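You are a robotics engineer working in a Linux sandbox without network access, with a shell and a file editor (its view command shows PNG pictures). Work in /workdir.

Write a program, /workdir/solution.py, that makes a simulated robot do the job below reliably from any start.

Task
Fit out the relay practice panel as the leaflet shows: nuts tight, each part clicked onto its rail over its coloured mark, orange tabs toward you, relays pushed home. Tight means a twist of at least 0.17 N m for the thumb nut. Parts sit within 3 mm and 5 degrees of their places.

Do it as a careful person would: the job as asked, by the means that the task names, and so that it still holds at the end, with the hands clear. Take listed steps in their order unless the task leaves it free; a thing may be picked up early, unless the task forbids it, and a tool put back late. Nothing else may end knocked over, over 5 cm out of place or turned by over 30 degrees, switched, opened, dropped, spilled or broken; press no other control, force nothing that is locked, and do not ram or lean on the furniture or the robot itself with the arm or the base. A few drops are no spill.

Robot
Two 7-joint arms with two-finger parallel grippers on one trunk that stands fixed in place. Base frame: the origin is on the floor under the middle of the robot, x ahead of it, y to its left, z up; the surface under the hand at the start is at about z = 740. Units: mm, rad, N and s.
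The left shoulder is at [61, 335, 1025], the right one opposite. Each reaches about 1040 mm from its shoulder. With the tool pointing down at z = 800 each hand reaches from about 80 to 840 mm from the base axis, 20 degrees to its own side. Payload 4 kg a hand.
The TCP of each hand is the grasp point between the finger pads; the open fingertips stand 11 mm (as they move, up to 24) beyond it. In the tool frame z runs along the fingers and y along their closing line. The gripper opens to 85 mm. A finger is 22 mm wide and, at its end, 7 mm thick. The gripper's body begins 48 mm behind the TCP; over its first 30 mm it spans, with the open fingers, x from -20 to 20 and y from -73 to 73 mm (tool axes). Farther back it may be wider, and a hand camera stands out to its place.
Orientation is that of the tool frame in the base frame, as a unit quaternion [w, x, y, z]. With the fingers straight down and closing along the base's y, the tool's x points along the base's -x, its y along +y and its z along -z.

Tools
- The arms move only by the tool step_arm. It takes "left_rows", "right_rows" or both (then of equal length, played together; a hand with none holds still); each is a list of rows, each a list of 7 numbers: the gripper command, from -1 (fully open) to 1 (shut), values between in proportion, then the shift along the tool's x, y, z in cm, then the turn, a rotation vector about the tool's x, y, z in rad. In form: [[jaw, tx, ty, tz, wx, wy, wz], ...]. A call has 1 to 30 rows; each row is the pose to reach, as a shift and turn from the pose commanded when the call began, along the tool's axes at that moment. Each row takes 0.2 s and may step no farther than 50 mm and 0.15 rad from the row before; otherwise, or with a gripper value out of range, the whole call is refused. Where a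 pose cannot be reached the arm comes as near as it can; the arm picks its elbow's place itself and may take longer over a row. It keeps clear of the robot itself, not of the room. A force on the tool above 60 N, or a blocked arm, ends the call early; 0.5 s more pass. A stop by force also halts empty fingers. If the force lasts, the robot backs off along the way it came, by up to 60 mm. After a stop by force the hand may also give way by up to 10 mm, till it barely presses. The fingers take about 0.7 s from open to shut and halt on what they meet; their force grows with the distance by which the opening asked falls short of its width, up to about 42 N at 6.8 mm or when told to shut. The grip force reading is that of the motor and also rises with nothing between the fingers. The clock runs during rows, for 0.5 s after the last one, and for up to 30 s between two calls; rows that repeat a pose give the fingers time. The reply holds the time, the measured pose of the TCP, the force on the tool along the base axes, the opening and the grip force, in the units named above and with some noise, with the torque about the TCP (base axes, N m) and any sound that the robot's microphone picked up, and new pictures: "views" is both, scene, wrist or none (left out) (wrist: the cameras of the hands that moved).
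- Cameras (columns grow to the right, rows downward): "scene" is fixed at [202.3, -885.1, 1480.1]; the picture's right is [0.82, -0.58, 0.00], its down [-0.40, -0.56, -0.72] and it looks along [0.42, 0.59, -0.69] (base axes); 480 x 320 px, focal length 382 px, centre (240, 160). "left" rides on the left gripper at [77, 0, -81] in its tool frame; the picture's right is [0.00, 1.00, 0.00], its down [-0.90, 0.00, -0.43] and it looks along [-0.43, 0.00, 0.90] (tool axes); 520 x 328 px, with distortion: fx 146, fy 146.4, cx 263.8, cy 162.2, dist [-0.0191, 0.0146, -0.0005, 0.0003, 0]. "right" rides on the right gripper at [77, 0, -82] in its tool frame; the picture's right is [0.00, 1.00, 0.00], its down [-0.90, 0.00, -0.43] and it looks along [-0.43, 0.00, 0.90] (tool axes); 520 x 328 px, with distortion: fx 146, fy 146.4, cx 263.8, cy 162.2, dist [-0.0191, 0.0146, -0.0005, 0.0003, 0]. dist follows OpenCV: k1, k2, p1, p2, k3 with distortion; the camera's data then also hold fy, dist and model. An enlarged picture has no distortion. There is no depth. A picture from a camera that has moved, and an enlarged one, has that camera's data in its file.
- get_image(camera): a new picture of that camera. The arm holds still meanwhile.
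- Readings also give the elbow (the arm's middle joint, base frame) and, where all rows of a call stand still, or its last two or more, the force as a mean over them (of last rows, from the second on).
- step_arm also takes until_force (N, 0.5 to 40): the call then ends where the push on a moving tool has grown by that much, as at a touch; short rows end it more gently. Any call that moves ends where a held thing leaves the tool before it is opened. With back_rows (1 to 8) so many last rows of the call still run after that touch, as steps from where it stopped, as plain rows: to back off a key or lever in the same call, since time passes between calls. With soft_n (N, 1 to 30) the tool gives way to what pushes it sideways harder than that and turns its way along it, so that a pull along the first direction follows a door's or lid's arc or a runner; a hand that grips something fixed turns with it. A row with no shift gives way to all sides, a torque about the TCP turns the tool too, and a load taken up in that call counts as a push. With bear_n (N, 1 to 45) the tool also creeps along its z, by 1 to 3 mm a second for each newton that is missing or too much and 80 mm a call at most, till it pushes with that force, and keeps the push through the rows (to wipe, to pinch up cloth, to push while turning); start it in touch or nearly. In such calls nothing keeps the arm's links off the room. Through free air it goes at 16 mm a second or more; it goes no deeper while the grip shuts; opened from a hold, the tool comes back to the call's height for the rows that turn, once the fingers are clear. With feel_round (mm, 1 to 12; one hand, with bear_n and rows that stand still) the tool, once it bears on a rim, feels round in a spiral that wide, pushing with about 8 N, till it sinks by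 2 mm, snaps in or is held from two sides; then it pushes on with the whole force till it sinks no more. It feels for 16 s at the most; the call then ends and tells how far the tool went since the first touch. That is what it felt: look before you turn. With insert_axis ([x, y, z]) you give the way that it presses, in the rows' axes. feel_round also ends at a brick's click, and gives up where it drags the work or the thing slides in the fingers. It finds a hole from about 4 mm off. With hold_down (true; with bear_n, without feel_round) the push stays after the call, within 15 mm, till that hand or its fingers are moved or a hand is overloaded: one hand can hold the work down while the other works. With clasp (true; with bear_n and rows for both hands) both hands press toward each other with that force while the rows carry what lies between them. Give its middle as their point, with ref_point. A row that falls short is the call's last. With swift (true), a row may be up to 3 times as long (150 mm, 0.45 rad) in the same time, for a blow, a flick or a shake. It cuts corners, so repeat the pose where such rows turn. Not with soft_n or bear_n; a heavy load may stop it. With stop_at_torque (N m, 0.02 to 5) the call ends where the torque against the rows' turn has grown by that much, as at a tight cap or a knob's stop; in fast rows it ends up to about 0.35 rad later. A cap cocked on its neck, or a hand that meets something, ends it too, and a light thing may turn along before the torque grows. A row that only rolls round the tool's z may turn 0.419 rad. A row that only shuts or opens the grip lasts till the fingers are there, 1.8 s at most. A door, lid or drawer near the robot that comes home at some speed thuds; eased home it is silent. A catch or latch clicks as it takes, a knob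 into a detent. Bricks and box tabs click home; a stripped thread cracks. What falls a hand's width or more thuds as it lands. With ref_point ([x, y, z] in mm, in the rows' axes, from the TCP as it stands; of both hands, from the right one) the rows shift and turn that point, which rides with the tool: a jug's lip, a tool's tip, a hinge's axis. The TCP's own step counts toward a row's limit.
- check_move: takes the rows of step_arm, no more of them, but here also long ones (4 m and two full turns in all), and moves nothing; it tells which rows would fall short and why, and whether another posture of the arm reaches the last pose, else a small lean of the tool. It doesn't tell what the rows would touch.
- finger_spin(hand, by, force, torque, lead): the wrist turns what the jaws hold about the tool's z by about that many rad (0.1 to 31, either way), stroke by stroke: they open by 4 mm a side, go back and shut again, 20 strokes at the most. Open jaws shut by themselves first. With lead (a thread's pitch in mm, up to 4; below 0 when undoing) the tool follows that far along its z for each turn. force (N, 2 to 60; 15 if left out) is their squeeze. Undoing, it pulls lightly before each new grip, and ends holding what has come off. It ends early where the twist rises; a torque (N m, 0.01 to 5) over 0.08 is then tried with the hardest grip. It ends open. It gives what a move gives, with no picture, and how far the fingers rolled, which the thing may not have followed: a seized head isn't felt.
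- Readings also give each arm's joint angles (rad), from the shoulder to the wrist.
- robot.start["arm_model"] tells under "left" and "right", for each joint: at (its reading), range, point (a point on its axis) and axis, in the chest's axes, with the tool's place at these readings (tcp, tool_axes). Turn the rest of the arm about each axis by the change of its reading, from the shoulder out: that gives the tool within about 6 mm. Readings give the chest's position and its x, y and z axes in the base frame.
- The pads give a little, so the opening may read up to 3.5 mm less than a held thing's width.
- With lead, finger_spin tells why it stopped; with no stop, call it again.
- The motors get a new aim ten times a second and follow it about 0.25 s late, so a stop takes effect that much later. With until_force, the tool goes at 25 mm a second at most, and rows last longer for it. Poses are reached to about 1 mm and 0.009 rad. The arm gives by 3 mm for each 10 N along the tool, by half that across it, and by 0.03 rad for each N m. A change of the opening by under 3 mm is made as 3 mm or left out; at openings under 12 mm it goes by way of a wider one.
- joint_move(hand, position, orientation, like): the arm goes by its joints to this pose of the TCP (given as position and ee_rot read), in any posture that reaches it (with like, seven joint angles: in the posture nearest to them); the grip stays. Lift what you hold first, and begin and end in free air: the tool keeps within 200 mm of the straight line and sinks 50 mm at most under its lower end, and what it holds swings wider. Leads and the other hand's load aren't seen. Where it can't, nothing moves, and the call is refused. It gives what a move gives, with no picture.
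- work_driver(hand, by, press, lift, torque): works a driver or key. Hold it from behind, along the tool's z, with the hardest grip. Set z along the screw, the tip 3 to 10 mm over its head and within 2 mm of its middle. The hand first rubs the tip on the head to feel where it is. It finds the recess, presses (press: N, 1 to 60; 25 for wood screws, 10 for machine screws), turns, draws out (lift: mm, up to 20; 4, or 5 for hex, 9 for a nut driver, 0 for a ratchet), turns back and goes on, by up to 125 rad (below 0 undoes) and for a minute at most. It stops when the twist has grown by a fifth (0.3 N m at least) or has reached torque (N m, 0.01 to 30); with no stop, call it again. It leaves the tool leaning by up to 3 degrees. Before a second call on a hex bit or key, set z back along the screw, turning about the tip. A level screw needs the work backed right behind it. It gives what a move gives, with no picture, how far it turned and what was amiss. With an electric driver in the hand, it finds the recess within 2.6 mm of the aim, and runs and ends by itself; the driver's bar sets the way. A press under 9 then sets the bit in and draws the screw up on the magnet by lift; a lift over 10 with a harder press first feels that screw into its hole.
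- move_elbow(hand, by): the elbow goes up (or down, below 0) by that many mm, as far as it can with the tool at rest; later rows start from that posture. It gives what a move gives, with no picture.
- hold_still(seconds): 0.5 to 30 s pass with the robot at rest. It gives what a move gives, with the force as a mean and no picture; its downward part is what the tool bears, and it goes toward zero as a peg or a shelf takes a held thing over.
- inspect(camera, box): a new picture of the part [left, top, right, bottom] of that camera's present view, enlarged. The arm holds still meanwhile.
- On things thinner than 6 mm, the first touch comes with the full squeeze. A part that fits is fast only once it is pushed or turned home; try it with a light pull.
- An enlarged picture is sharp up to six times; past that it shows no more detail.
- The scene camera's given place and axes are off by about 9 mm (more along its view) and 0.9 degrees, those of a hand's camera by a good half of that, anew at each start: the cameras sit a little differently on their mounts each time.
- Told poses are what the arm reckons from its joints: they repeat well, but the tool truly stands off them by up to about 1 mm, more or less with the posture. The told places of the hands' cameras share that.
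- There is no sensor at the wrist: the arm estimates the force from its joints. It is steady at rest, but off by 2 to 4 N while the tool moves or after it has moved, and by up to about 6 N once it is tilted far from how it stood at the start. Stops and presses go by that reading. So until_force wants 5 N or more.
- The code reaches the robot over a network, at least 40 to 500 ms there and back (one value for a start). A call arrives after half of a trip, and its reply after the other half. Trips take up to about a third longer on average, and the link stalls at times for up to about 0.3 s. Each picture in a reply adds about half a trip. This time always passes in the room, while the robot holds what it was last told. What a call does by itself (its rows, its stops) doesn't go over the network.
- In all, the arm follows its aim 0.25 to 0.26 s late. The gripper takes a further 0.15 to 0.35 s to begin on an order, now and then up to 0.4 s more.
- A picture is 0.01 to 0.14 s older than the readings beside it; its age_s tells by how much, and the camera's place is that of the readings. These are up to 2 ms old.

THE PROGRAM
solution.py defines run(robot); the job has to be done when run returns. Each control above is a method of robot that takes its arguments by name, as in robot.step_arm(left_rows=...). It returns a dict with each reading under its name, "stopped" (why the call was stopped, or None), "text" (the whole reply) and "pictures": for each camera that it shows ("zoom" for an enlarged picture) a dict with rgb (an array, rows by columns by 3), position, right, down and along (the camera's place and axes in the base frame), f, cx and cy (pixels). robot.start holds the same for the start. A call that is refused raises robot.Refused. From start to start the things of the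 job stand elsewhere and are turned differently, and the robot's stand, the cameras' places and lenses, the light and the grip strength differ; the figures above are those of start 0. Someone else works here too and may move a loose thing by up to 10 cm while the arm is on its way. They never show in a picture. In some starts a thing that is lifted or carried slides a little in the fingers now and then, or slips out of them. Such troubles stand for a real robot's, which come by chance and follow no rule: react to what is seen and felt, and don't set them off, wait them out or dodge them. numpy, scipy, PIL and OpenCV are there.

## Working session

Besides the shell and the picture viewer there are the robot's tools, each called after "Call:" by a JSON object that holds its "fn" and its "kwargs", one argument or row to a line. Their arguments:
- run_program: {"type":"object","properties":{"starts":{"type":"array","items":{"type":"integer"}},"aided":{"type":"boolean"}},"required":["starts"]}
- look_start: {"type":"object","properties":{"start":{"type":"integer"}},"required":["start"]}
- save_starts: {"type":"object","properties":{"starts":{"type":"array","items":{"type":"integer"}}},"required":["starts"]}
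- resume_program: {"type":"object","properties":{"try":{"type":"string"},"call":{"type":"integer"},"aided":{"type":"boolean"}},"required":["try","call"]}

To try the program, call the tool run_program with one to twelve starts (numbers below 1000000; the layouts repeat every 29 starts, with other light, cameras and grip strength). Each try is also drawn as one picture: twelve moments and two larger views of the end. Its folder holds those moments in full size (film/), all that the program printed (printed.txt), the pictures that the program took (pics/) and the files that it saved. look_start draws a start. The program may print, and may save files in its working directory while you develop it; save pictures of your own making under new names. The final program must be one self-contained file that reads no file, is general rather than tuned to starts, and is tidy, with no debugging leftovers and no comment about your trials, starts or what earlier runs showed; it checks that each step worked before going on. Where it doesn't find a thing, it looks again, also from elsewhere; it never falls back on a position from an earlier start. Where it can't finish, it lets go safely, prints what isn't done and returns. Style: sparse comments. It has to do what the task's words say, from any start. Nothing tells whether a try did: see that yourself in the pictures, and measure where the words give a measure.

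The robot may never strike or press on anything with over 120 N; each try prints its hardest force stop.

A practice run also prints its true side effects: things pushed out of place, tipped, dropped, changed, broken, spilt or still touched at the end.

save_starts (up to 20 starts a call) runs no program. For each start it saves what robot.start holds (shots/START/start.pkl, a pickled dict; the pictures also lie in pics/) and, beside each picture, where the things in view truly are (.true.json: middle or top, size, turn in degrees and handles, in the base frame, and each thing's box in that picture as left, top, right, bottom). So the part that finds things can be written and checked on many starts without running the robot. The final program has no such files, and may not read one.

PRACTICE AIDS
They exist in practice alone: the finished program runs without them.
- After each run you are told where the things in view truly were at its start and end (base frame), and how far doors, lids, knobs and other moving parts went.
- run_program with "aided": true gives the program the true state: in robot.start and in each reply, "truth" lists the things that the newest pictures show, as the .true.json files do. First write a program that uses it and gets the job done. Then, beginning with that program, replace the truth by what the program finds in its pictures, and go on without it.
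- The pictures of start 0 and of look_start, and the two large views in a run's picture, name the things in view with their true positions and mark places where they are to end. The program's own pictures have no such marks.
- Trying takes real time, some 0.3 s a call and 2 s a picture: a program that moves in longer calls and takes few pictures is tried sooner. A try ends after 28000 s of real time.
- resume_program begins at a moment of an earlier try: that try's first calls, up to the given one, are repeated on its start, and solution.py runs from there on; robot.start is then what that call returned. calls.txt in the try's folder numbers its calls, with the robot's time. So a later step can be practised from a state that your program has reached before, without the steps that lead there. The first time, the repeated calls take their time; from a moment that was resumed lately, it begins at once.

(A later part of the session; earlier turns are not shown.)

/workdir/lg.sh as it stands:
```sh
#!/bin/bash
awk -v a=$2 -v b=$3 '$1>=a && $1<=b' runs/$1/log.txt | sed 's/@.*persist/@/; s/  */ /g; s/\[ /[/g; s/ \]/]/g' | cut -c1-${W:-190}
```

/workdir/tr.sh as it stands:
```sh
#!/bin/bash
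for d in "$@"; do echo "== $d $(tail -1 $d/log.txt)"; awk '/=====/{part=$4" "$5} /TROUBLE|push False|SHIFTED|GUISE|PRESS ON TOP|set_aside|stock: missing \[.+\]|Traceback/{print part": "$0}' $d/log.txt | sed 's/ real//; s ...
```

Call:
{"fn": "run_program", "kwargs": {
  "starts": [40,42,44,48,50,51,52,53,54,55]
}}

```text
start 40: the program ran to its end; ended at 2241 s after 1115 calls; force stops 0; side effects: none; picture: runs/027_start40/film.png
truly, at the start (base frame, mm): perforated plate middle [599.0, -7.0, 760.0], turned -10.0 degrees; mounting rail middle [561.0, 205.0, 760.0], turned 5.0 degrees; mounting rail middle [556.0, 274.0, 760.0], turned 5.0 degrees; thumb nut middle [566.0, 414.0, 749.0], turned -141.0 degrees; thumb nut middle [486.0, 510.0, 749.0], turned 103.0 degrees; thumb nut middle [402.0, 275.0, 749.0], turned 104.0 degrees; thumb nut middle [399.0, 123.0, 749.0], turned 111.0 degrees; wide black relay base middle [465.0, -381.0, 754.0], turned 30.0 degrees; narrow black relay base middle [404.0, -118.0, 751.0], turned 15.0 degrees; grey relay base middle [478.0, -485.0, 754.0], turned -154.0 degrees; blue relay base middle [396.0, -436.0, 751.0], turned -4.0 degrees; circuit breaker middle [708.0, 334.0, 778.0], turned -79.0 degrees; earth bar middle [483.0, 430.0, 748.0], turned -149.0 degrees; grey terminal block middle [680.0, -335.0, 746.0], turned -125.0 degrees; blue terminal block middle [682.0, -496.0, 746.0], turned -160.0 degrees; red terminal block middle [814.0, -241.0, 746.0], turned 1.0 degrees
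truly, at the end (base frame, mm): perforated plate middle [612.0, -8.0, 760.0], turned -87.0 degrees; mounting rail middle [565.0, -11.0, 767.0], turned -86.0 degrees; mounting rail middle [659.0, -6.0, 767.0], turned 93.0 degrees; thumb nut middle [559.0, 98.0, 773.0], turned -26.0 degrees; thumb nut middle [653.0, 103.0, 773.0], turned 1.0 degrees; thumb nut middle [571.0, -118.0, 773.0], turned -47.0 degrees; thumb nut middle [665.0, -113.0, 773.0], turned -103.0 degrees; wide black relay base middle [563.0, -31.0, 777.0], turned -87.0 degrees; narrow black relay base middle [558.0, 58.0, 777.0], turned -87.0 degrees; grey relay base middle [566.0, -78.0, 777.0], turned -87.0 degrees; blue relay base middle [561.0, 15.0, 777.0], turned -86.0 degrees; circuit breaker middle [655.0, 65.0, 801.0], turned -87.0 degrees; earth bar middle [663.0, -71.0, 782.0], turned 93.0 degrees; grey terminal block middle [659.0, -11.0, 786.0], turned -86.0 degrees; blue terminal block middle [660.0, -24.0, 786.0], turned -86.0 degrees; red terminal block middle [658.0, 15.0, 786.0], turned 93.0 degrees
The panel is fitted out.

start 42: the program ran to its end; ended at 2494 s after 1123 calls; force stops 0; side effects: none; picture: runs/027_start42/film.png
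truly, at the start (base frame, mm): perforated plate middle [606.0, 34.0, 760.0], turned 3.0 degrees; mounting rail middle [579.0, 244.0, 760.0], turned -3.0 degrees; mounting rail middle [583.0, 314.0, 760.0], turned -3.0 degrees; thumb nut middle [419.0, 331.0, 749.0], turned -6.0 degrees; thumb nut middle [432.0, 379.0, 749.0], turned -53.0 degrees; thumb nut middle [733.0, 214.0, 749.0], turned 177.0 degrees; thumb nut middle [441.0, 160.0, 749.0], turned -50.0 degrees; wide black relay base middle [503.0, -126.0, 754.0], turned 121.0 degrees; narrow black relay base middle [409.0, -88.0, 751.0], turned -32.0 degrees; grey relay base middle [429.0, -403.0, 754.0], turned 78.0 degrees; blue relay base middle [478.0, -210.0, 754.0], turned -88.0 degrees; circuit breaker middle [742.0, 391.0, 778.0], turned -122.0 degrees; earth bar middle [496.0, 451.0, 748.0], turned 119.0 degrees; grey terminal block middle [605.0, -431.0, 746.0], turned -17.0 degrees; blue terminal block middle [470.0, -277.0, 746.0], turned -176.0 degrees; red terminal block middle [842.0, -225.0, 746.0], turned -81.0 degrees
truly, at the end (base frame, mm): perforated plate middle [576.0, 34.0, 760.0], turned -87.0 degrees; mounting rail middle [529.0, 30.0, 767.0], turned -86.0 degrees; mounting rail middle [623.0, 37.0, 767.0], turned -87.0 degrees; thumb nut middle [522.0, 139.0, 773.0], turned -83.0 degrees; thumb nut middle [616.0, 144.0, 773.0], turned -128.0 degrees; thumb nut middle [535.0, -77.0, 773.0], turned 6.0 degrees; thumb nut middle [629.0, -71.0, 773.0], turned 170.0 degrees; wide black relay base middle [527.0, 10.0, 777.0], turned -87.0 degrees; narrow black relay base middle [522.0, 99.0, 777.0], turned -86.0 degrees; grey relay base middle [530.0, -37.0, 777.0], turned -87.0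 degrees; blue relay base middle [524.0, 56.0, 777.0], turned -87.0 degrees; circuit breaker middle [619.0, 106.0, 801.0], turned -87.0 degrees; earth bar middle [626.0, -29.0, 782.0], turned 93.0 degrees; grey terminal block middle [622.0, 43.0, 786.0], turned 94.0 degrees; blue terminal block middle [624.0, 17.0, 786.0], turned 94.0 degrees; red terminal block middle [621.0, 56.0, 786.0], turned 93.0 degrees
The panel is fitted out.

start 44: the program ran to its end; ended at 2357 s after 1164 calls; force stops 0; side effects: none; picture: runs/027_start44/film.png
truly, at the start (base frame, mm): perforated plate middle [619.0, 74.0, 760.0], turned -178.0 degrees; mounting rail middle [592.0, 245.0, 760.0], turned 4.0 degrees; mounting rail middle [587.0, 315.0, 760.0], turned 4.0 degrees; thumb nut middle [648.0, 570.0, 749.0], turned -177.0 degrees; thumb nut middle [440.0, 210.0, 749.0], turned -63.0 degrees; thumb nut middle [443.0, 133.0, 749.0], turned 142.0 degrees; thumb nut middle [604.0, 399.0, 749.0], turned -23.0 degrees; wide black relay base middle [674.0, -274.0, 754.0], turned -89.0 degrees; narrow black relay base middle [480.0, -403.0, 751.0], turned -86.0 degrees; grey relay base middle [559.0, -451.0, 754.0], turned 7.0 degrees; blue relay base middle [445.0, -25.0, 751.0], turned 158.0 degrees; circuit breaker middle [529.0, 419.0, 778.0], turned -120.0 degrees; earth bar middle [412.0, 454.0, 748.0], turned -136.0 degrees; grey terminal block middle [717.0, -88.0, 746.0], turned 70.0 degrees; blue terminal block middle [507.0, -192.0, 746.0], turned 11.0 degrees; red terminal block middle [769.0, -218.0, 746.0], turned -106.0 degrees
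truly, at the end (base frame, mm): perforated plate middle [591.0, 68.0, 760.0], turned -93.0 degrees; mounting rail middle [544.0, 71.0, 767.0], turned 87.0 degrees; mounting rail middle [638.0, 66.0, 767.0], turned 88.0 degrees; thumb nut middle [539.0, -38.0, 773.0], turned 122.0 degrees; thumb nut middle [549.0, 178.0, 773.0], turned -50.0 degrees; thumb nut middle [633.0, -42.0, 773.0], turned -89.0 degrees; thumb nut middle [643.0, 174.0, 773.0], turned -138.0 degrees; wide black relay base middle [540.0, 49.0, 777.0], turned -92.0 degrees; narrow black relay base middle [544.0, 138.0, 777.0], turned -93.0 degrees; grey relay base middle [538.0, 2.0, 777.0], turned -93.0 degrees; blue relay base middle [542.0, 95.0, 777.0], turned -93.0 degrees; circuit breaker middle [641.0, 136.0, 801.0], turned -93.0 degrees; earth bar middle [635.0, 0.0, 782.0], turned 88.0 degrees; grey terminal block middle [638.0, 72.0, 786.0], turned 88.0 degrees; blue terminal block middle [637.0, 46.0, 786.0], turned 87.0 degrees; red terminal block middle [639.0, 85.0, 786.0], turned 87.0 degrees
The panel is fitted out.

start 48: the program ran to its end; ended at 2182 s after 1107 calls; force stops 0; side effects: none; picture: runs/027_start48/film.png
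truly, at the start (base frame, mm): perforated plate middle [474.0, 89.0, 760.0], turned -92.0 degrees; mounting rail middle [471.0, 272.0, 760.0], turned -2.0 degrees; mounting rail middle [474.0, 342.0, 760.0], turned -2.0 degrees; thumb nut middle [409.0, 462.0, 749.0], turned -124.0 degrees; thumb nut middle [306.0, 329.0, 749.0], turned -133.0 degrees; thumb nut middle [456.0, 453.0, 749.0], turned 102.0 degrees; thumb nut middle [629.0, 243.0, 749.0], turned -91.0 degrees; wide black relay base middle [434.0, -415.0, 754.0], turned 1.0 degrees; narrow black relay base middle [585.0, -116.0, 751.0], turned -99.0 degrees; grey relay base middle [347.0, -297.0, 754.0], turned -78.0 degrees; blue relay base middle [395.0, -124.0, 751.0], turned 116.0 degrees; circuit breaker middle [562.0, 420.0, 778.0], turned -89.0 degrees; earth bar middle [513.0, 565.0, 748.0], turned 45.0 degrees; grey terminal block middle [318.0, 6.0, 746.0], turned -58.0 degrees; blue terminal block middle [625.0, -390.0, 746.0], turned 79.0 degrees; red terminal block middle [625.0, 161.0, 746.0], turned 161.0 degrees
truly, at the end (base frame, mm): perforated plate middle [474.0, 88.0, 760.0], turned -91.0 degrees; mounting rail middle [521.0, 87.0, 767.0], turned 89.0 degrees; mounting rail middle [427.0, 90.0, 767.0], turned 89.0 degrees; thumb nut middle [522.0, 195.0, 773.0], turned 130.0 degrees; thumb nut middle [425.0, -19.0, 773.0], turned 119.0 degrees; thumb nut middle [428.0, 197.0, 773.0], turned 109.0 degrees; thumb nut middle [519.0, -21.0, 773.0], turned -41.0 degrees; wide black relay base middle [423.0, 68.0, 777.0], turned -91.0 degrees; narrow black relay base middle [425.0, 157.0, 777.0], turned -91.0 degrees; grey relay base middle [423.0, 21.0, 777.0], turned -91.0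 degrees; blue relay base middle [424.0, 114.0, 777.0], turned -91.0 degrees; circuit breaker middle [522.0, 157.0, 801.0], turned -91.0 degrees; earth bar middle [520.0, 21.0, 782.0], turned 89.0 degrees; grey terminal block middle [521.0, 94.0, 786.0], turned -92.0 degrees; blue terminal block middle [521.0, 68.0, 786.0], turned -91.0 degrees; red terminal block middle [521.0, 107.0, 786.0], turned 89.0 degrees
The panel is fitted out.

start 50: the program ran to its end; ended at 2645 s after 1207 calls; force stops 0; side effects: none; picture: runs/027_start50/film.png
truly, at the start (base frame, mm): perforated plate middle [533.0, -4.0, 760.0], turned 84.0 degrees; mounting rail middle [459.0, 203.0, 760.0], turned -5.0 degrees; mounting rail middle [464.0, 273.0, 760.0], turned -5.0 degrees; thumb nut middle [303.0, 330.0, 749.0], turned 119.0 degrees; thumb nut middle [462.0, 419.0, 749.0], turned 64.0 degrees; thumb nut middle [368.0, 114.0, 749.0], turned 135.0 degrees; thumb nut middle [384.0, 401.0, 749.0], turned -102.0 degrees; wide black relay base middle [422.0, -518.0, 754.0], turned -75.0 degrees; narrow black relay base middle [753.0, -362.0, 751.0], turned 56.0 degrees; grey relay base middle [328.0, -417.0, 754.0], turned -121.0 degrees; blue relay base middle [376.0, -254.0, 751.0], turned 51.0 degrees; circuit breaker middle [488.0, 343.0, 778.0], turned -82.0 degrees; earth bar middle [520.0, 421.0, 748.0], turned 0.0 degrees; grey terminal block middle [568.0, -341.0, 746.0], turned 157.0 degrees; blue terminal block middle [339.0, -154.0, 746.0], turned 48.0 degrees; red terminal block middle [696.0, -279.0, 746.0], turned -15.0 degrees
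truly, at the end (base frame, mm): perforated plate middle [548.0, -11.0, 760.0], turned -88.0 degrees; mounting rail middle [595.0, -8.0, 767.0], turned 92.0 degrees; mounting rail middle [501.0, -13.0, 767.0], turned -87.0 degrees; thumb nut middle [506.0, -121.0, 773.0], turned -97.0 degrees; thumb nut middle [591.0, 99.0, 773.0], turned -110.0 degrees; thumb nut middle [497.0, 95.0, 773.0], turned 51.0 degrees; thumb nut middle [600.0, -117.0, 773.0], turned -60.0 degrees; wide black relay base middle [499.0, -34.0, 777.0], turned -88.0 degrees; narrow black relay base middle [495.0, 55.0, 777.0], turned -87.0 degrees; grey relay base middle [501.0, -81.0, 777.0], turned -88.0 degrees; blue relay base middle [497.0, 12.0, 777.0], turned -87.0 degrees; circuit breaker middle [592.0, 61.0, 801.0], turned -87.0 degrees; earth bar middle [598.0, -75.0, 782.0], turned -87.0 degrees; grey terminal block middle [595.0, -15.0, 786.0], turned 92.0 degrees; blue terminal block middle [596.0, -28.0, 786.0], turned 92.0 degrees; red terminal block middle [594.0, 11.0, 786.0], turned 93.0 degrees
The panel is fitted out.

start 51: the program ran to its end; ended at 2342 s after 1075 calls; force stops 0; side effects: none; picture: runs/027_start51/film.png
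truly, at the start (base frame, mm): perforated plate middle [562.0, -71.0, 760.0], turned -91.0 degrees; mounting rail middle [545.0, 132.0, 760.0], turned -11.0 degrees; mounting rail middle [558.0, 201.0, 760.0], turned -11.0 degrees; thumb nut middle [500.0, 334.0, 749.0], turned 115.0 degrees; thumb nut middle [485.0, 285.0, 749.0], turned -139.0 degrees; thumb nut middle [799.0, 261.0, 749.0], turned 7.0 degrees; thumb nut middle [745.0, 167.0, 749.0], turned 66.0 degrees; wide black relay base middle [647.0, -558.0, 754.0], turned -4.0 degrees; narrow black relay base middle [487.0, -261.0, 754.0], turned -92.0 degrees; grey relay base middle [484.0, -340.0, 754.0], turned 34.0 degrees; blue relay base middle [773.0, -394.0, 751.0], turned -118.0 degrees; circuit breaker middle [600.0, 305.0, 778.0], turned -81.0 degrees; earth bar middle [455.0, 412.0, 748.0], turned 34.0 degrees; grey terminal block middle [475.0, -442.0, 746.0], turned 115.0 degrees; blue terminal block middle [682.0, -310.0, 746.0], turned -90.0 degrees; red terminal block middle [666.0, -391.0, 746.0], turned 44.0 degrees
truly, at the end (base frame, mm): perforated plate middle [563.0, -70.0, 760.0], turned -91.0 degrees; mounting rail middle [610.0, -71.0, 767.0], turned 89.0 degrees; mounting rail middle [516.0, -70.0, 767.0], turned -91.0 degrees; thumb nut middle [611.0, 37.0, 773.0], turned 117.0 degrees; thumb nut middle [517.0, 38.0, 773.0], turned 47.0 degrees; thumb nut middle [608.0, -179.0, 773.0], turned 2.0 degrees; thumb nut middle [514.0, -178.0, 773.0], turned 47.0 degrees; wide black relay base middle [513.0, -91.0, 777.0], turned -91.0 degrees; narrow black relay base middle [514.0, -2.0, 777.0], turned -91.0 degrees; grey relay base middle [512.0, -138.0, 777.0], turned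 -91.0 degrees; blue relay base middle [513.0, -45.0, 777.0], turned -90.0 degrees; circuit breaker middle [611.0, -1.0, 801.0], turned -91.0 degrees; earth bar middle [609.0, -137.0, 782.0], turned -91.0 degrees; grey terminal block middle [610.0, -64.0, 786.0], turned -91.0 degrees; blue terminal block middle [610.0, -90.0, 786.0], turned -90.0 degrees; red terminal block middle [610.0, -51.0, 786.0], turned -90.0 degrees
The panel is fitted out.

start 52: the program ran to its end; ended at 2757 s after 1332 calls; force stops 0; side effects: none; picture: runs/027_start52/film.png
truly, at the start (base frame, mm): perforated plate middle [583.0, -100.0, 760.0], turned -92.0 degrees; mounting rail middle [559.0, 107.0, 760.0], turned 2.0 degrees; mounting rail middle [557.0, 177.0, 760.0], turned 2.0 degrees; thumb nut middle [727.0, 241.0, 749.0], turned -127.0 degrees; thumb nut middle [523.0, 415.0, 749.0], turned -32.0 degrees; thumb nut middle [514.0, 258.0, 749.0], turned 124.0 degrees; thumb nut middle [447.0, 246.0, 749.0], turned -177.0 degrees; wide black relay base middle [497.0, -425.0, 754.0], turned 103.0 degrees; narrow black relay base middle [665.0, -597.0, 751.0], turned -78.0 degrees; grey relay base middle [491.0, -308.0, 754.0], turned -66.0 degrees; blue relay base middle [429.0, -69.0, 751.0], turned -158.0 degrees; circuit breaker middle [640.0, 286.0, 778.0], turned -96.0 degrees; earth bar middle [726.0, 374.0, 748.0], turned 126.0 degrees; grey terminal block middle [746.0, -140.0, 746.0], turned -173.0 degrees; blue terminal block middle [797.0, -525.0, 746.0], turned -176.0 degrees; red terminal block middle [678.0, -288.0, 746.0], turned -62.0 degrees
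truly, at the end (base frame, mm): perforated plate middle [583.0, -99.0, 760.0], turned -92.0 degrees; mounting rail middle [631.0, -101.0, 767.0], turned 88.0 degrees; mounting rail middle [536.0, -98.0, 767.0], turned -92.0 degrees; thumb nut middle [533.0, -206.0, 773.0], turned -82.0 degrees; thumb nut middle [634.0, 7.0, 773.0], turned -99.0 degrees; thumb nut middle [540.0, 10.0, 773.0], turned 87.0 degrees; thumb nut middle [627.0, -209.0, 773.0], turned 5.0 degrees; wide black relay base middle [533.0, -119.0, 777.0], turned -92.0 degrees; narrow black relay base middle [536.0, -30.0, 777.0], turned -92.0 degrees; grey relay base middle [531.0, -165.0, 777.0], turned -92.0 degrees; blue relay base middle [534.0, -73.0, 777.0], turned -92.0 degrees; circuit breaker middle [633.0, -31.0, 801.0], turned -92.0 degrees; earth bar middle [628.0, -167.0, 782.0], turned 88.0 degrees; grey terminal block middle [630.0, -107.0, 786.0], turned 88.0 degrees; blue terminal block middle [630.0, -120.0, 786.0], turned -92.0 degrees; red terminal block middle [631.0, -81.0, 786.0], turned 88.0 degrees
The panel is fitted out.

start 53: the program ran to its end; ended at 2751 s after 1118 calls; force stops 0; side effects: none; picture: runs/027_start53/film.png
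truly, at the start (base frame, mm): perforated plate middle [506.0, -106.0, 760.0], turned -89.0 degrees; mounting rail middle [485.0, 101.0, 760.0], turned 0.0 degrees; mounting rail middle [484.0, 171.0, 760.0], turned 0.0 degrees; thumb nut middle [617.0, 315.0, 749.0], turned 91.0 degrees; thumb nut middle [380.0, 321.0, 749.0], turned -162.0 degrees; thumb nut middle [361.0, 246.0, 749.0], turned -20.0 degrees; thumb nut middle [495.0, 281.0, 749.0], turned -99.0 degrees; wide black relay base middle [359.0, -81.0, 754.0], turned -16.0 degrees; narrow black relay base middle [350.0, -285.0, 751.0], turned 107.0 degrees; grey relay base middle [438.0, -576.0, 754.0], turned -114.0 degrees; blue relay base middle [330.0, -376.0, 751.0], turned -177.0 degrees; circuit breaker middle [462.0, 242.0, 778.0], turned -90.0 degrees; earth bar middle [315.0, 144.0, 748.0], turned 112.0 degrees; grey terminal block middle [667.0, -522.0, 746.0], turned -174.0 degrees; blue terminal block middle [575.0, -272.0, 746.0], turned -88.0 degrees; red terminal block middle [405.0, -365.0, 746.0], turned 156.0 degrees
truly, at the end (base frame, mm): perforated plate middle [503.0, -107.0, 760.0], turned -90.0 degrees; mounting rail middle [550.0, -106.0, 767.0], turned 90.0 degrees; mounting rail middle [455.0, -106.0, 767.0], turned -90.0 degrees; thumb nut middle [455.0, 1.0, 773.0], turned 20.0 degrees; thumb nut middle [549.0, 2.0, 773.0], turned -85.0 degrees; thumb nut middle [550.0, -214.0, 773.0], turned 85.0 degrees; thumb nut middle [456.0, -215.0, 773.0], turned 66.0 degrees; wide black relay base middle [453.0, -128.0, 777.0], turned -90.0 degrees; narrow black relay base middle [452.0, -39.0, 777.0], turned -90.0 degrees; grey relay base middle [453.0, -175.0, 777.0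], turned -90.0 degrees; blue relay base middle [453.0, -82.0, 777.0], turned -89.0 degrees; circuit breaker middle [549.0, -36.0, 801.0], turned -90.0 degrees; earth bar middle [550.0, -172.0, 782.0], turned -90.0 degrees; grey terminal block middle [550.0, -113.0, 786.0], turned 90.0 degrees; blue terminal block middle [550.0, -126.0, 786.0], turned 90.0 degrees; red terminal block middle [550.0, -87.0, 786.0], turned 89.0 degrees
The panel is fitted out.

start 54: the program ran to its end; ended at 2665 s after 1101 calls; force stops 0; side effects: none; picture: runs/027_start54/film.png
truly, at the start (base frame, mm): perforated plate middle [444.0, 16.0, 760.0], turned -164.0 degrees; mounting rail middle [475.0, 190.0, 760.0], turned 0.0 degrees; mounting rail middle [475.0, 260.0, 760.0], turned 0.0 degrees; thumb nut middle [773.0, 241.0, 749.0], turned -94.0 degrees; thumb nut middle [466.0, 354.0, 749.0], turned 82.0 degrees; thumb nut middle [427.0, 437.0, 749.0], turned -43.0 degrees; thumb nut middle [327.0, 448.0, 749.0], turned 56.0 degrees; wide black relay base middle [381.0, -478.0, 754.0], turned -116.0 degrees; narrow black relay base middle [287.0, -214.0, 751.0], turned 67.0 degrees; grey relay base middle [560.0, -212.0, 754.0], turned -11.0 degrees; blue relay base middle [418.0, -180.0, 751.0], turned 171.0 degrees; circuit breaker middle [575.0, 337.0, 778.0], turned -71.0 degrees; earth bar middle [321.0, 325.0, 748.0], turned -10.0 degrees; grey terminal block middle [738.0, -424.0, 746.0], turned -70.0 degrees; blue terminal block middle [638.0, 45.0, 746.0], turned -171.0 degrees; red terminal block middle [579.0, -372.0, 746.0], turned 47.0 degrees
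truly, at the end (base frame, mm): perforated plate middle [435.0, 4.0, 760.0], turned -93.0 degrees; mounting rail middle [389.0, 6.0, 767.0], turned -93.0 degrees; mounting rail middle [483.0, 0.0, 767.0], turned 86.0 degrees; thumb nut middle [382.0, -101.0, 773.0], turned -115.0 degrees; thumb nut middle [395.0, 114.0, 773.0], turned 92.0 degrees; thumb nut middle [476.0, -107.0, 773.0], turned 65.0 degrees; thumb nut middle [489.0, 109.0, 773.0], turned -82.0 degrees; wide black relay base middle [384.0, -14.0, 777.0], turned -93.0 degrees; narrow black relay base middle [390.0, 74.0, 777.0], turned -93.0 degrees; grey relay base middle [382.0, -61.0, 777.0], turned -93.0 degrees; blue relay base middle [387.0, 31.0, 777.0], turned -93.0 degrees; circuit breaker middle [487.0, 71.0, 801.0], turned -93.0 degrees; earth bar middle [478.0, -65.0, 782.0], turned -93.0 degrees; grey terminal block middle [482.0, -6.0, 786.0], turned 86.0 degrees; blue terminal block middle [481.0, -19.0, 786.0], turned 86.0 degrees; red terminal block middle [484.0, 20.0, 786.0], turned 87.0 degrees
The panel is fitted out.

start 55: the program ran to its end; ended at 3165 s after 1709 calls; force stops 0; side effects: none; picture: runs/027_start55/film.png
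truly, at the start (base frame, mm): perforated plate middle [361.0, 52.0, 760.0], turned 92.0 degrees; mounting rail middle [434.0, 262.0, 760.0], turned 1.0 degrees; mounting rail middle [434.0, 332.0, 760.0], turned 1.0 degrees; thumb nut middle [592.0, 331.0, 749.0], turned -104.0 degrees; thumb nut middle [604.0, 481.0, 749.0], turned -22.0 degrees; thumb nut middle [346.0, 469.0, 749.0], turned -161.0 degrees; thumb nut middle [264.0, 374.0, 749.0], turned -83.0 degrees; wide black relay base middle [294.0, -286.0, 754.0], turned -83.0 degrees; narrow black relay base middle [302.0, -185.0, 751.0], turned -134.0 degrees; grey relay base middle [581.0, -102.0, 754.0], turned 63.0 degrees; blue relay base middle [571.0, -217.0, 751.0], turned -180.0 degrees; circuit breaker middle [576.0, 419.0, 778.0], turned -76.0 degrees; earth bar middle [454.0, 448.0, 748.0], turned 118.0 degrees; grey terminal block middle [653.0, -215.0, 746.0], turned 179.0 degrees; blue terminal block middle [517.0, 133.0, 746.0], turned -150.0 degrees; red terminal block middle [448.0, -443.0, 746.0], turned -96.0 degrees
truly, at the end (base frame, mm): perforated plate middle [360.0, 62.0, 760.0], turned -93.0 degrees; mounting rail middle [407.0, 59.0, 767.0], turned -92.0 degrees; mounting rail middle [313.0, 64.0, 767.0], turned 87.0 degrees; thumb nut middle [308.0, -44.0, 773.0], turned -48.0 degrees; thumb nut middle [411.0, 168.0, 773.0], turned 98.0 degrees; thumb nut middle [317.0, 172.0, 773.0], turned 84.0 degrees; thumb nut middle [402.0, -48.0, 773.0], turned 79.0 degrees; wide black relay base middle [309.0, 43.0, 777.0], turned -92.0 degrees; narrow black relay base middle [313.0, 132.0, 777.0], turned -92.0 degrees; grey relay base middle [307.0, -4.0, 777.0], turned -92.0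 degrees; blue relay base middle [311.0, 89.0, 777.0], turned -92.0 degrees; circuit breaker middle [410.0, 130.0, 801.0], turned -93.0 degrees; earth bar middle [404.0, -6.0, 782.0], turned 87.0 degrees; grey terminal block middle [406.0, 53.0, 786.0], turned 87.0 degrees; blue terminal block middle [406.0, 40.0, 786.0], turned 87.0 degrees; red terminal block middle [407.0, 79.0, 786.0], turned 88.0 degrees
The panel is fitted out.
```

```bash
cd /workdir; cp -r src src_v4; W=150 N=30 ./tr.sh runs/027_*
```

```text
== runs/027_start40 1115  2241 end real 2715 cpu 128 MB 299
== runs/027_start42 1123  2494 end real 2998 cpu 132 MB 299
blue block: 695 1798 TROUBLE something has been moved @ advance fetch pick
timer: 1094 2448 push False 6.0:8 6.0:13 6.0:18 6.0:23 6.0:27 6.0:31 5.7:35 5.7:2 side [-2.1 4.1] [ 1.5 0.2 5.7 -0.3 -0.6 0.1]
== runs/027_start44 1164  2357 end real 2771 cpu 142 MB 302
thumb nut: 226 304 TROUBLE the left arm stopped: stopped in row 6 (left hand): the held thing left the tool; the commanded pose is now the measured on
earth bar: 546 1465 TROUBLE the left arm stopped: stopped in row 7 (left hand): the held thing left the tool; the commanded pose is now the measured o
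earth bar: 587 1537 SHIFTED False
== runs/027_start48 1107  2182 end real 2606 cpu 125 MB 299
thumb nut: 336 774 TROUBLE something has been moved @ advance fetch pick
grey base: 873 1862 TROUBLE something has been moved @ advance fetch pick
timer: 1082 2145 SHIFTED False
== runs/027_start50 1207  2645 end real 3133 cpu 169 MB 301
earth bar: 506 1458 TROUBLE the left arm stopped: stopped in row 15 (left hand): the held thing left the tool; the commanded pose is now the measured 
earth bar: 524 1488 TROUBLE the left hand met something @ advance fetch pick approach
red block: 591 1607 TROUBLE the right arm stopped: stopped in row 7 (right hand): the held thing left the tool; the commanded pose is now the measured
red block: 628 1670 SHIFTED False
blue base: 878 2116 SHIFTED False
clear relay: 1060 2402 push False 5.7:4 5.7:10 5.6:13 5.6:20 5.6:24 5.5:29 5.5:-2 side [-4.8 3.6] [-0.3 -0.3 5.5 -0.3 0.6 0. ]
timer: 1129 2507 TROUBLE something has been moved @ advance fetch pick
== runs/027_start51 1075  2342 end real 2717 cpu 136 MB 298
== runs/027_start52 1332  2757 end real 3215 cpu 242 MB 294
circuit breaker: 501 1449 SHIFTED False
red block: 594 1588 TROUBLE the left arm stopped: stopped in row 11 (left hand): the held thing left the tool; the commanded pose is now the measured 
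red block: 624 1663 stock: missing ['red block']
clear relay: 1088 2364 TROUBLE something has been moved @ advance fetch pick
amber relay: 1220 2574 SHIFTED False
timer: 1255 2626 TROUBLE the right arm stopped: stopped in row 4 (right hand): the held thing left the tool; the commanded pose is now the measured on
== runs/027_start53 1118  2751 end real 3100 cpu 132 MB 296
grey block: 652 1887 TROUBLE the right arm stopped: stopped in row 5 (right hand): the held thing left the tool; the commanded pose is now the measure
grey block: 676 1930 SHIFTED False
== runs/027_start54 1101  2665 end real 2973 cpu 136 MB 298
thumb nut: 276 674 TROUBLE the fingers did not shut on the part as they should @ advance fetch pick take
== runs/027_start55 1709  3164 end real 3656 cpu 356 MB 302
rail: 167 238 TROUBLE the left arm stopped: stopped in row 6 (left hand): the held thing left the tool; the commanded pose is now the measured one @ a
rail: 214 292 TROUBLE the part does not go home @ advance seat
rail: 217 295 set_aside
rail: 265 360 TROUBLE the part does not go home @ advance seat
rail: 268 364 set_aside
rail: 316 428 TROUBLE the part does not go home @ advance seat
rail: 319 432 set_aside
rail: 330 452 TROUBLE something has been moved @ advance fetch pick
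rail: 346 473 TROUBLE the left arm stopped: stopped in row 8 (left hand): the held thing left the tool; the commanded pose is now the measured one @ a
rail: 361 492 TROUBLE the fingers did not shut on the part as they should @ advance fetch pick take
rail: 383 526 SHIFTED False
thumb nut: 560 1106 TROUBLE something has been moved @ advance fetch pick
thumb nut: 585 1144 TROUBLE the left arm stopped: stopped in row 5 (left hand): the held thing left the tool; the commanded pose is now the measured o
thumb nut: 671 1428 TROUBLE the fingers did not shut on the part as they should @ advance fetch pick take
thumb nut: 690 1464 TROUBLE something has been moved @ advance fetch pick
thumb nut: 714 1510 TROUBLE the fingers did not shut on the part as they should @ advance fetch pick take
thumb nut: 734 1552 TROUBLE something has been moved @ advance fetch pick
thumb nut: 752 1587 TROUBLE something has been moved @ advance fetch pick
thumb nut: 767 1608 stock: missing ['thumb nut']
thumb nut: 832 1693 stock: missing ['thumb nut']
thumb nut: 856 1751 TROUBLE the fingers did not shut on the part as they should @ advance fetch pick take
thumb nut: 882 1796 set_aside
circuit breaker: 988 2129 TROUBLE the left arm stopped: stopped in row 6 (left hand): the held thing left the tool; the commanded pose is now the meas
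grey block: 1129 2327 TROUBLE the right arm stopped: stopped in row 15 (right hand): the held thing left the tool; the commanded pose is now the measu
grey block: 1171 2397 SHIFTED False
blue block: 1261 2533 SHIFTED False
grey base: 1417 2762 TROUBLE the right arm stopped: stopped in row 4 (right hand): the held thing left the tool; the commanded pose is now the measure
clear relay: 1492 2859 SHIFTED False
clear relay: 1509 2877 push False 4.3:7 4.3:14 4.2:21 4.2:28 4.1:35 4.2:-0 side [-5.9 6. ] [-0.6 -0.1 4.2 -0.3 0.5 0.1]
clear relay: 1521 2889 push False 2.9:6 2.9:13 2.8:20 2.8:26 2.8:33 2.7:-3 side [-5.7 5.4] [-0.1 -0.5 2.7 -0.1 0.9 -0.2]
```

View /workdir/runs/027_start55/film.png

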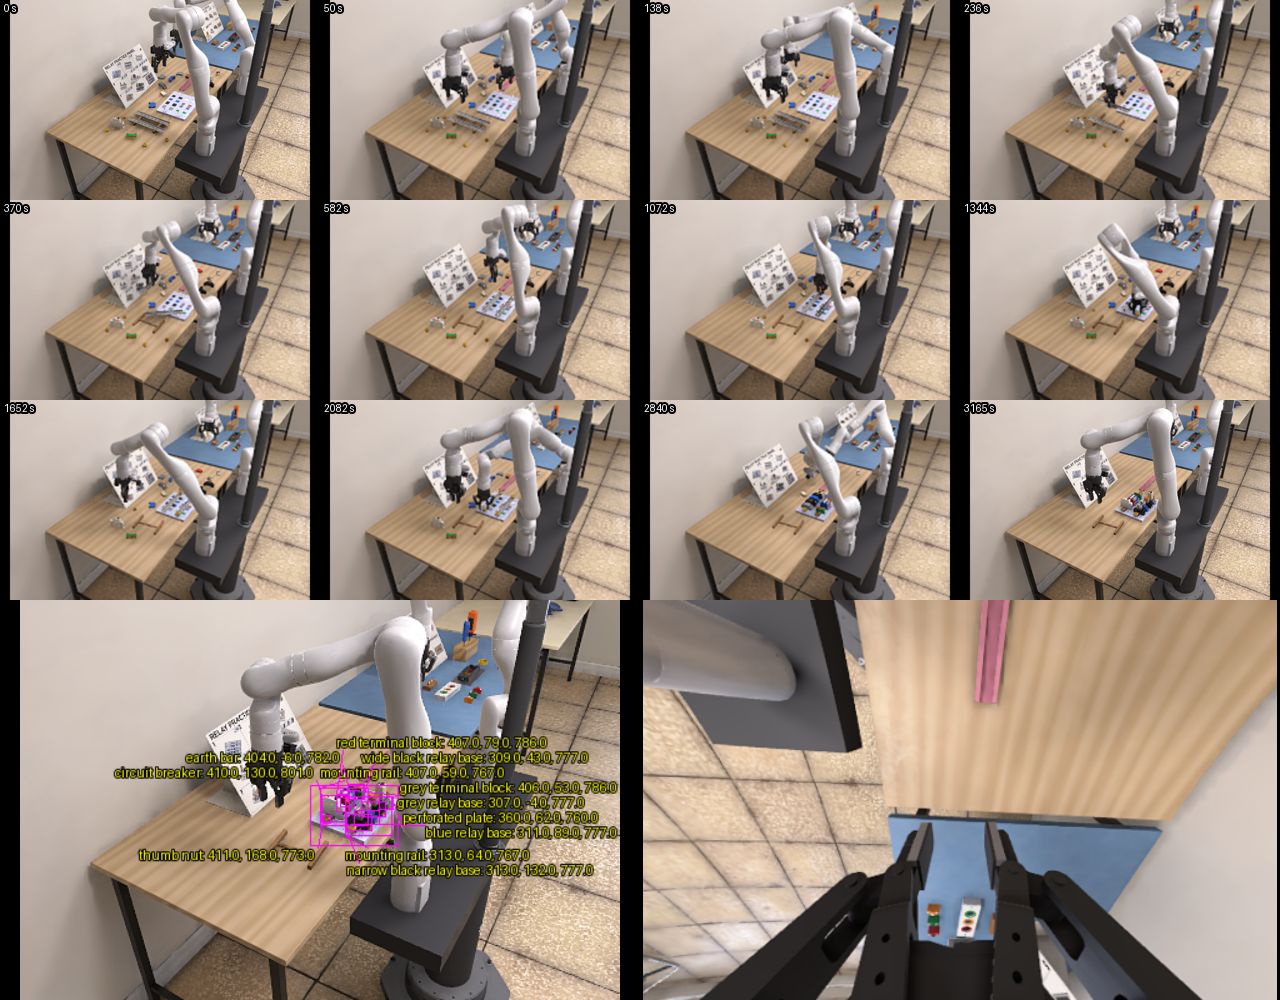

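```bash
cd /workdir && ls runs/027_start55; W=165 ./lg.sh 027_start55 150 420 | grep -v -E "identify|held \[" 
```

```text
calls.txt
data00.pkl
data01.pkl
data02.pkl
data03.pkl
data04.pkl
data05.pkl
film
film.png
log.txt
pics
printed.txt
solution.py
 151 211 stock: missing []
 153 217 ===== rail real 359 cpu 59
 155 220 pick rail [433.7 261.2 759.8] left y[0 1 0] z[0. 0. -1.] w35 cost 0.80 room 11.00
 163 233 take [-0.3 0.7 0.4 -0.1 -0. 0.] gap 34.80 F [0.4 -2. -0.7]
 166 236 seat left y[0 1 0] z[-0. -0. -1.] w35
 167 238 > step_arm stopped in row 6 (left hand): the held thing left the tool; the commanded pose is now the measured one []
 167 238 TROUBLE the left arm stopped: stopped in row 6 (left hand): the held thing left the tool; the commanded pose is now the measured one @ advance seat travel m
 175 246 stock: missing []
 175 246 pick rail [433.2 331.3 759.7] left y[0 1 0] z[0. 0. -1.] w35 cost 0.80 room 11.00
 182 258 take [-0. 0.5 -0.8 0. -0.1 0.2] gap 34.80 F [-0.2 1.2 -0.5]
 185 261 seat left y[0 1 0] z[-0. -0. -1.] w35
 195 273 touch [-0.4 0.2 5.5 0. -0.3 0.] F [-1.2 -0.3 0.2]
 201 278 touch [-0.7 0.5 16.2 0.3 0. 0.] F [0.9 0.9 -0.4]
 207 284 touch [-0.5 0.1 7.3 -0. 0.2 -0.1] F [-1.8 -1.3 -1.7]
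 213 290 touch [-0.1 -1. 5.3 -0.1 -0.1 -0.2] F [-0.5 0.2 -0.2]
 214 292 TROUBLE the part does not go home @ advance seat
 217 295 set_aside
 220 303 touch [0.4 0.1 -5.9 -0. 0.5 0.1] [-0.1 0.8 -0.8]
 226 310 stock: missing []
 226 310 pick rail [579.9 54.1 743.8] left y[0 1 0] z[0. 0. -1.] w35 cost 0.80 room 28.52
 233 323 take [-0. -0.7 -0.7 0.4 0.2 -0.1] gap 34.80 F [-1. 0.7 -1.6]
 236 326 seat left y[0 1 0] z[-0. -0. -1.] w35
 246 341 touch [-0.5 -0.3 3.9 0.1 -0.1 -0.1] F [-0.6 0.1 1.5]
 252 347 touch [-0.9 -0.1 3.6 -0.2 -0.2 -0.] F [-0.5 0.5 -0.5]
 258 352 touch [0.5 -0.1 18.3 0.2 -0. 0.] F [-1.4 -0.8 -1.2]
 264 358 touch [-0.6 -0.4 4.8 -0. -0.1 -0.1] F [0.9 1.5 1.4]
 265 360 TROUBLE the part does not go home @ advance seat
 268 364 set_aside
 271 375 touch [-0. -0.1 -5.7 0. -0.3 0.] [-2. -0.5 0.]
 277 382 stock: missing []
 277 382 pick rail [579.5 53.3 743.8] left y[0 1 0] z[0. 0. -1.] w35 cost 0.80 room 28.33
 284 394 take [0.6 -0.4 -0.1 0.2 0. -0.1] gap 34.80 F [-1.6 -0.8 1.6]
 287 398 seat left y[0 1 0] z[-0. -0. -1.] w35
 297 408 touch [0.1 -0. 4.6 0.4 -0.1 -0.3] F [-1.2 -0.2 -3.1]
 303 414 touch [0.3 -0.3 6.7 -0. 0.2 -0.2] F [-0.8 -2. -0.6]
 309 420 touch [-0.9 -0.5 7. -0.4 -0.2 -0.3] F [-2. -0.8 -0.5]
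 315 426 touch [-0.3 -0.6 5.4 0.1 -0.1 0.2] F [1.2 0.1 1.2]
 316 428 TROUBLE the part does not go home @ advance seat
 319 432 set_aside
 322 439 touch [0.7 -0.4 -6.1 0.1 0.6 -0.2] [-0.5 -2.2 0.2]
 328 446 stock: missing []
 328 446 pick rail [392.1 185.5 759.7] left y[0 -1 0] z[0.2 0. -1.] w35 cost 7.37 room 1.58
 330 452 TROUBLE something has been moved @ advance fetch pick
 337 458 stock: missing []
 337 458 pick rail [392.8 187.4 759.8] left y[0 1 0] z[-0.2 0. -1.] w35 cost 7.45 room 1.38
 344 469 take [0.2 -0.2 -1.1 0.2 -0.1 0.] gap 34.80 F [-0.3 -0.9 0.2]
 346 473 > step_arm stopped in row 8 (left hand): the held thing left the tool; the commanded pose is now the measured one []
 346 473 TROUBLE the left arm stopped: stopped in row 8 (left hand): the held thing left the tool; the commanded pose is now the measured one @ advance fetch pick li
 354 480 stock: missing []
 354 480 pick rail [397. 202.1 759.8] left y[0 1 0] z[0. 0. -1.] w35 cost 3.60 room 11.62
 361 492 TROUBLE the fingers did not shut on the part as they should @ advance fetch pick take
 361 492 take [-0.3 0.2 -0.5 0.1 -0.5 0.] gap 5.50 F [1.7 -3.1 -0.2]
 373 508 stock: missing []
 373 508 pick rail [389.2 210.9 759.8] left y[0 1 0] z[0. 0. -1.] w35 cost 2.35 room 2.13
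 380 522 take [-0.4 -0.4 -0.7 -0. 0.1 0.1] gap 34.80 F [-0.1 -2.2 -1.1]
 383 526 SHIFTED False
 383 526 seat left y[0 1 0] z[0.1 -0. -1.] w35
 385 528 plate [4.2 3.5 0. 0. 0. -0.4]
 385 528 seat left y[0 1 0] z[0.1 -0. -1.] w35
 395 538 touch [0. 0.1 1.9 -0.1 -0.5 -0.2] F [-0.3 -0.5 0.7]
 399 541 SEATED [0.9 0.8 0. 0. 0. -0.] 0.62
 399 541 ===== rail real 708 cpu 105
 401 542 pick rail [580.7 53. 743.7] left y[0 1 0] z[0. 0. -1.] w35 cost 8.44 room 2.91
 408 553 take [-0. -0.4 -0.4 0.2 -0.1 0.1] gap 34.80 F [-1.2 -1.1 -1.6]
 411 556 seat left y[0 1 0] z[-0. -0. -1.] w35
```

```bash
cd /workdir && W=165 ./lg.sh 027_start55 555 900 | grep -v -E "held \[|spin|SEATED" 
```

```text
 555 1096 pick thumb nut [592.1 330.5 749.] left y[1 0 0] z[0. 0. -1.] w23 cost 1.60 room 26.21
 560 1106 TROUBLE something has been moved @ advance fetch pick
 572 1124 identify [494. 372.] 10 -> None 3.3s
 572 1124 tumbled thumb nut [494. 372. 758.] -> None 1.4s
 576 1132 identify [590. 234.] 4 -> thumb nut 0.62 [588.5 232.9 749.] [0.] 0.8s
 576 1132 stock: missing []
 576 1132 pick thumb nut [588.5 232.9 749.] left y[1 0 0] z[0. 0. -1.] w23 cost 1.60 room 30.00
 583 1142 take [-0.7 -0.7 -0.3 0.1 -0.3 -0.2] gap 23.50 F [1.2 -1.4 -0.1]
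 585 1144 > step_arm stopped in row 5 (left hand): the held thing left the tool; the commanded pose is now the measured one []
 585 1144 TROUBLE the left arm stopped: stopped in row 5 (left hand): the held thing left the tool; the commanded pose is now the measured one @ advance fetch pick l
 597 1156 identify [494. 374.] 10 -> None 3.8s
 597 1156 tumbled thumb nut [494. 374. 758.] -> None 1.7s
 601 1165 identify [586. 246.] 5 -> thumb nut 0.19 [582.1 243.6 751.4] [0.] 2.0s
 601 1165 tumbled thumb nut [586. 246. 758.] -> 0.43 [584.5 243.7 750.6] [0.6 -0.6 0.5] [0.] 1.6s
 601 1165 stock: missing []
 601 1165 pick thumb nut [263.5 374. 749.] left y[0 1 0] z[-0.2 0. -1.] w23 cost 3.38 room 30.00
 608 1180 take [-0.3 -0.4 0. -0.5 -0.2 0.] gap 23.50 F [-0.5 -1.5 -0.3]
 611 1184 seat left y[0 1 0] z[-0.2 -0. -1.] w23
 621 1193 touch [0. -0.1 7.4 0. -0.1 -0.1] F [-1.1 -1.7 0.7]
 662 1414 ===== thumb nut real 1648 cpu 139
 664 1416 pick thumb nut [584.5 243.7 750.6] left y[-1 0 0] z[-0.2 0.4 -0.9] w23 cost 8.32 room 15.74
 671 1428 TROUBLE the fingers did not shut on the part as they should @ advance fetch pick take
 671 1428 take [0.5 -0.4 0.1 -0. 0. 0.2] gap 0.00 F [-0.5 -1.6 -1.]
 683 1442 identify [494. 372.] 10 -> None 3.8s
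 683 1442 tumbled thumb nut [494. 372. 758.] -> None 1.5s
 687 1451 identify [592. 236.] 5 -> thumb nut 0.22 [589.6 236.9 751.4] [0.] 1.7s
 687 1451 tumbled thumb nut [592. 236. 758.] -> None 1.4s
 687 1451 stock: missing []
 687 1451 pick thumb nut [589.6 236.9 751.4] left y[0 1 0] z[1. 0. 0.] w14 cost 4.60 room 30.00
 690 1464 TROUBLE something has been moved @ advance fetch pick
 702 1481 identify [494. 374.] 10 -> None 3.6s
 702 1481 tumbled thumb nut [494. 374. 758.] -> None 1.7s
 706 1490 identify [590. 236.] 5 -> thumb nut 0.20 [587. 237.3 751.4] [0.] 2.0s
 706 1490 tumbled thumb nut [590. 236. 758.] -> None 1.6s
 706 1490 stock: missing []
 706 1490 pick thumb nut [587. 237.3 751.4] left y[0 1 0] z[1. 0. 0.] w14 cost 4.60 room 30.00
 714 1510 TROUBLE the fingers did not shut on the part as they should @ advance fetch pick take
 714 1510 take [0.5 -0.2 0.2 -0.1 0.1 -0.3] gap 8.80 F [1.2 -1.8 0.7]
 727 1529 identify [494. 372.] 10 -> None 4.3s
 727 1529 tumbled thumb nut [494. 372. 758.] -> None 1.9s
 731 1539 identify [586. 234.] 4 -> thumb nut 0.20 [586. 236.7 751.4] [0.] 1.6s
 731 1539 tumbled thumb nut [586. 234. 758.] -> None 1.7s
 731 1539 stock: missing []
 731 1539 pick thumb nut [586. 236.7 751.4] left y[0 -1 0] z[1. 0. 0.] w14 cost 4.60 room 27.38
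 734 1552 TROUBLE something has been moved @ advance fetch pick
 746 1569 identify [494. 374.] 10 -> None 4.5s
 746 1569 tumbled thumb nut [494. 374. 758.] -> None 1.9s
 750 1579 identify [590. 234.] 5 -> thumb nut 0.18 [587.6 234.9 751.4] [0.] 2.2s
 750 1579 tumbled thumb nut [590. 234. 758.] -> None 1.7s
 750 1579 stock: missing []
 750 1579 pick thumb nut [587.6 234.9 751.4] left y[0 -1 0] z[1. 0. 0.] w14 cost 4.60 room 30.00
 752 1587 TROUBLE something has been moved @ advance fetch pick
 763 1599 identify [494. 374.] 10 -> None 4.3s
 763 1599 tumbled thumb nut [494. 374. 758.] -> None 1.8s
 767 1608 identify [590. 234.] 5 -> None 2.2s
 767 1608 tumbled thumb nut [590. 234. 758.] -> None 1.7s
 767 1608 stock: missing ['thumb nut']
 769 1615 changes []
 772 1620 changes []
 819 1652 identify [494. 372.] 10 -> None 4.3s
 819 1652 tumbled thumb nut [494. 372. 758.] -> None 1.8s
 819 1652 tumbled timer [494. 372. 758.] -> None 4.0s
 823 1665 identify [472. 316.] 9 -> None 3.9s
 823 1665 tumbled thumb nut [472. 316. 758.] -> None 1.8s
 823 1665 tumbled timer [472. 316. 758.] -> None 4.0s
 827 1678 identify [590. 236.] 5 -> None 2.1s
 827 1678 tumbled thumb nut [590. 236. 758.] -> None 1.7s
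 827 1678 tumbled timer [590. 236. 758.] -> None 3.9s
 832 1693 identify [514. -8.] 11 -> timer 0.73 [516.7 -11.4 750.6] [3.4 -3.8 -3.1 -4.1] 2.6s
 832 1693 stock: missing ['thumb nut']
 837 1705 identify [494. 374.] 10 -> None 4.1s
 837 1705 tumbled thumb nut [494. 374. 758.] -> None 1.8s
 841 1714 identify [470. 316.] 9 -> None 3.9s
 841 1714 tumbled thumb nut [470. 316. 758.] -> None 1.8s
 845 1722 identify [436. 314.] 9 -> None 3.9s
 845 1722 tumbled thumb nut [436. 314. 758.] -> None 1.8s
 849 1731 identify [586. 234.] 9 -> thumb nut 0.19 [587.2 234. 749.] [0.] 4.3s
 849 1731 tumbled thumb nut [586. 234. 758.] -> None 1.8s
 849 1731 stock: missing []
 849 1731 pick thumb nut [587.2 234. 749.] left y[1 0 0] z[0. 0. 1.] w14 cost 4.60 room 13.82
 856 1751 TROUBLE the fingers did not shut on the part as they should @ advance fetch pick take
 856 1751 take [-0.4 0.2 0.4 0.3 0. 0.1] gap 23.10 F [0.7 0.1 -1.]
 868 1767 identify [494. 374.] 10 -> None 4.3s
 868 1767 tumbled thumb nut [494. 374. 758.] -> None 1.8s
 872 1776 identify [586. 236.] 4 -> thumb nut 0.38 [583.8 234.8 751.4] [0.] 1.6s
 872 1776 tumbled thumb nut [586. 236. 758.] -> None 1.7s
 872 1776 stock: missing []
 872 1776 pick thumb nut [583.8 234.8 751.4] left y[0 -1 0] z[1. 0. 0.] w14 cost 4.60 room 24.67
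 879 1792 take [0.8 -0.1 0.1 0. -0.1 -0.] gap 12.30 F [0.9 -3.2 -3.1]
 882 1796 set_aside
 885 1806 touch [0.3 0.6 -7.7 0. 0.1 -0.] [0.2 -0.4 -2.2]
 895 1820 identify [466. 314.] 9 -> None 4.0s
 895 1820 tumbled thumb nut [466. 314. 758.] -> None 1.9s
 899 1830 identify [552. 52.] 4 -> thumb nut 0.46 [548.6 53.3 751.4] [0.] 1.6s
 899 1830 stock: missing []
 899 1830 pick thumb nut [548.6 53.3 751.4] left y[0 -1 0] z[1. 0. 0.] w14 cost 4.60 room 20.45
```

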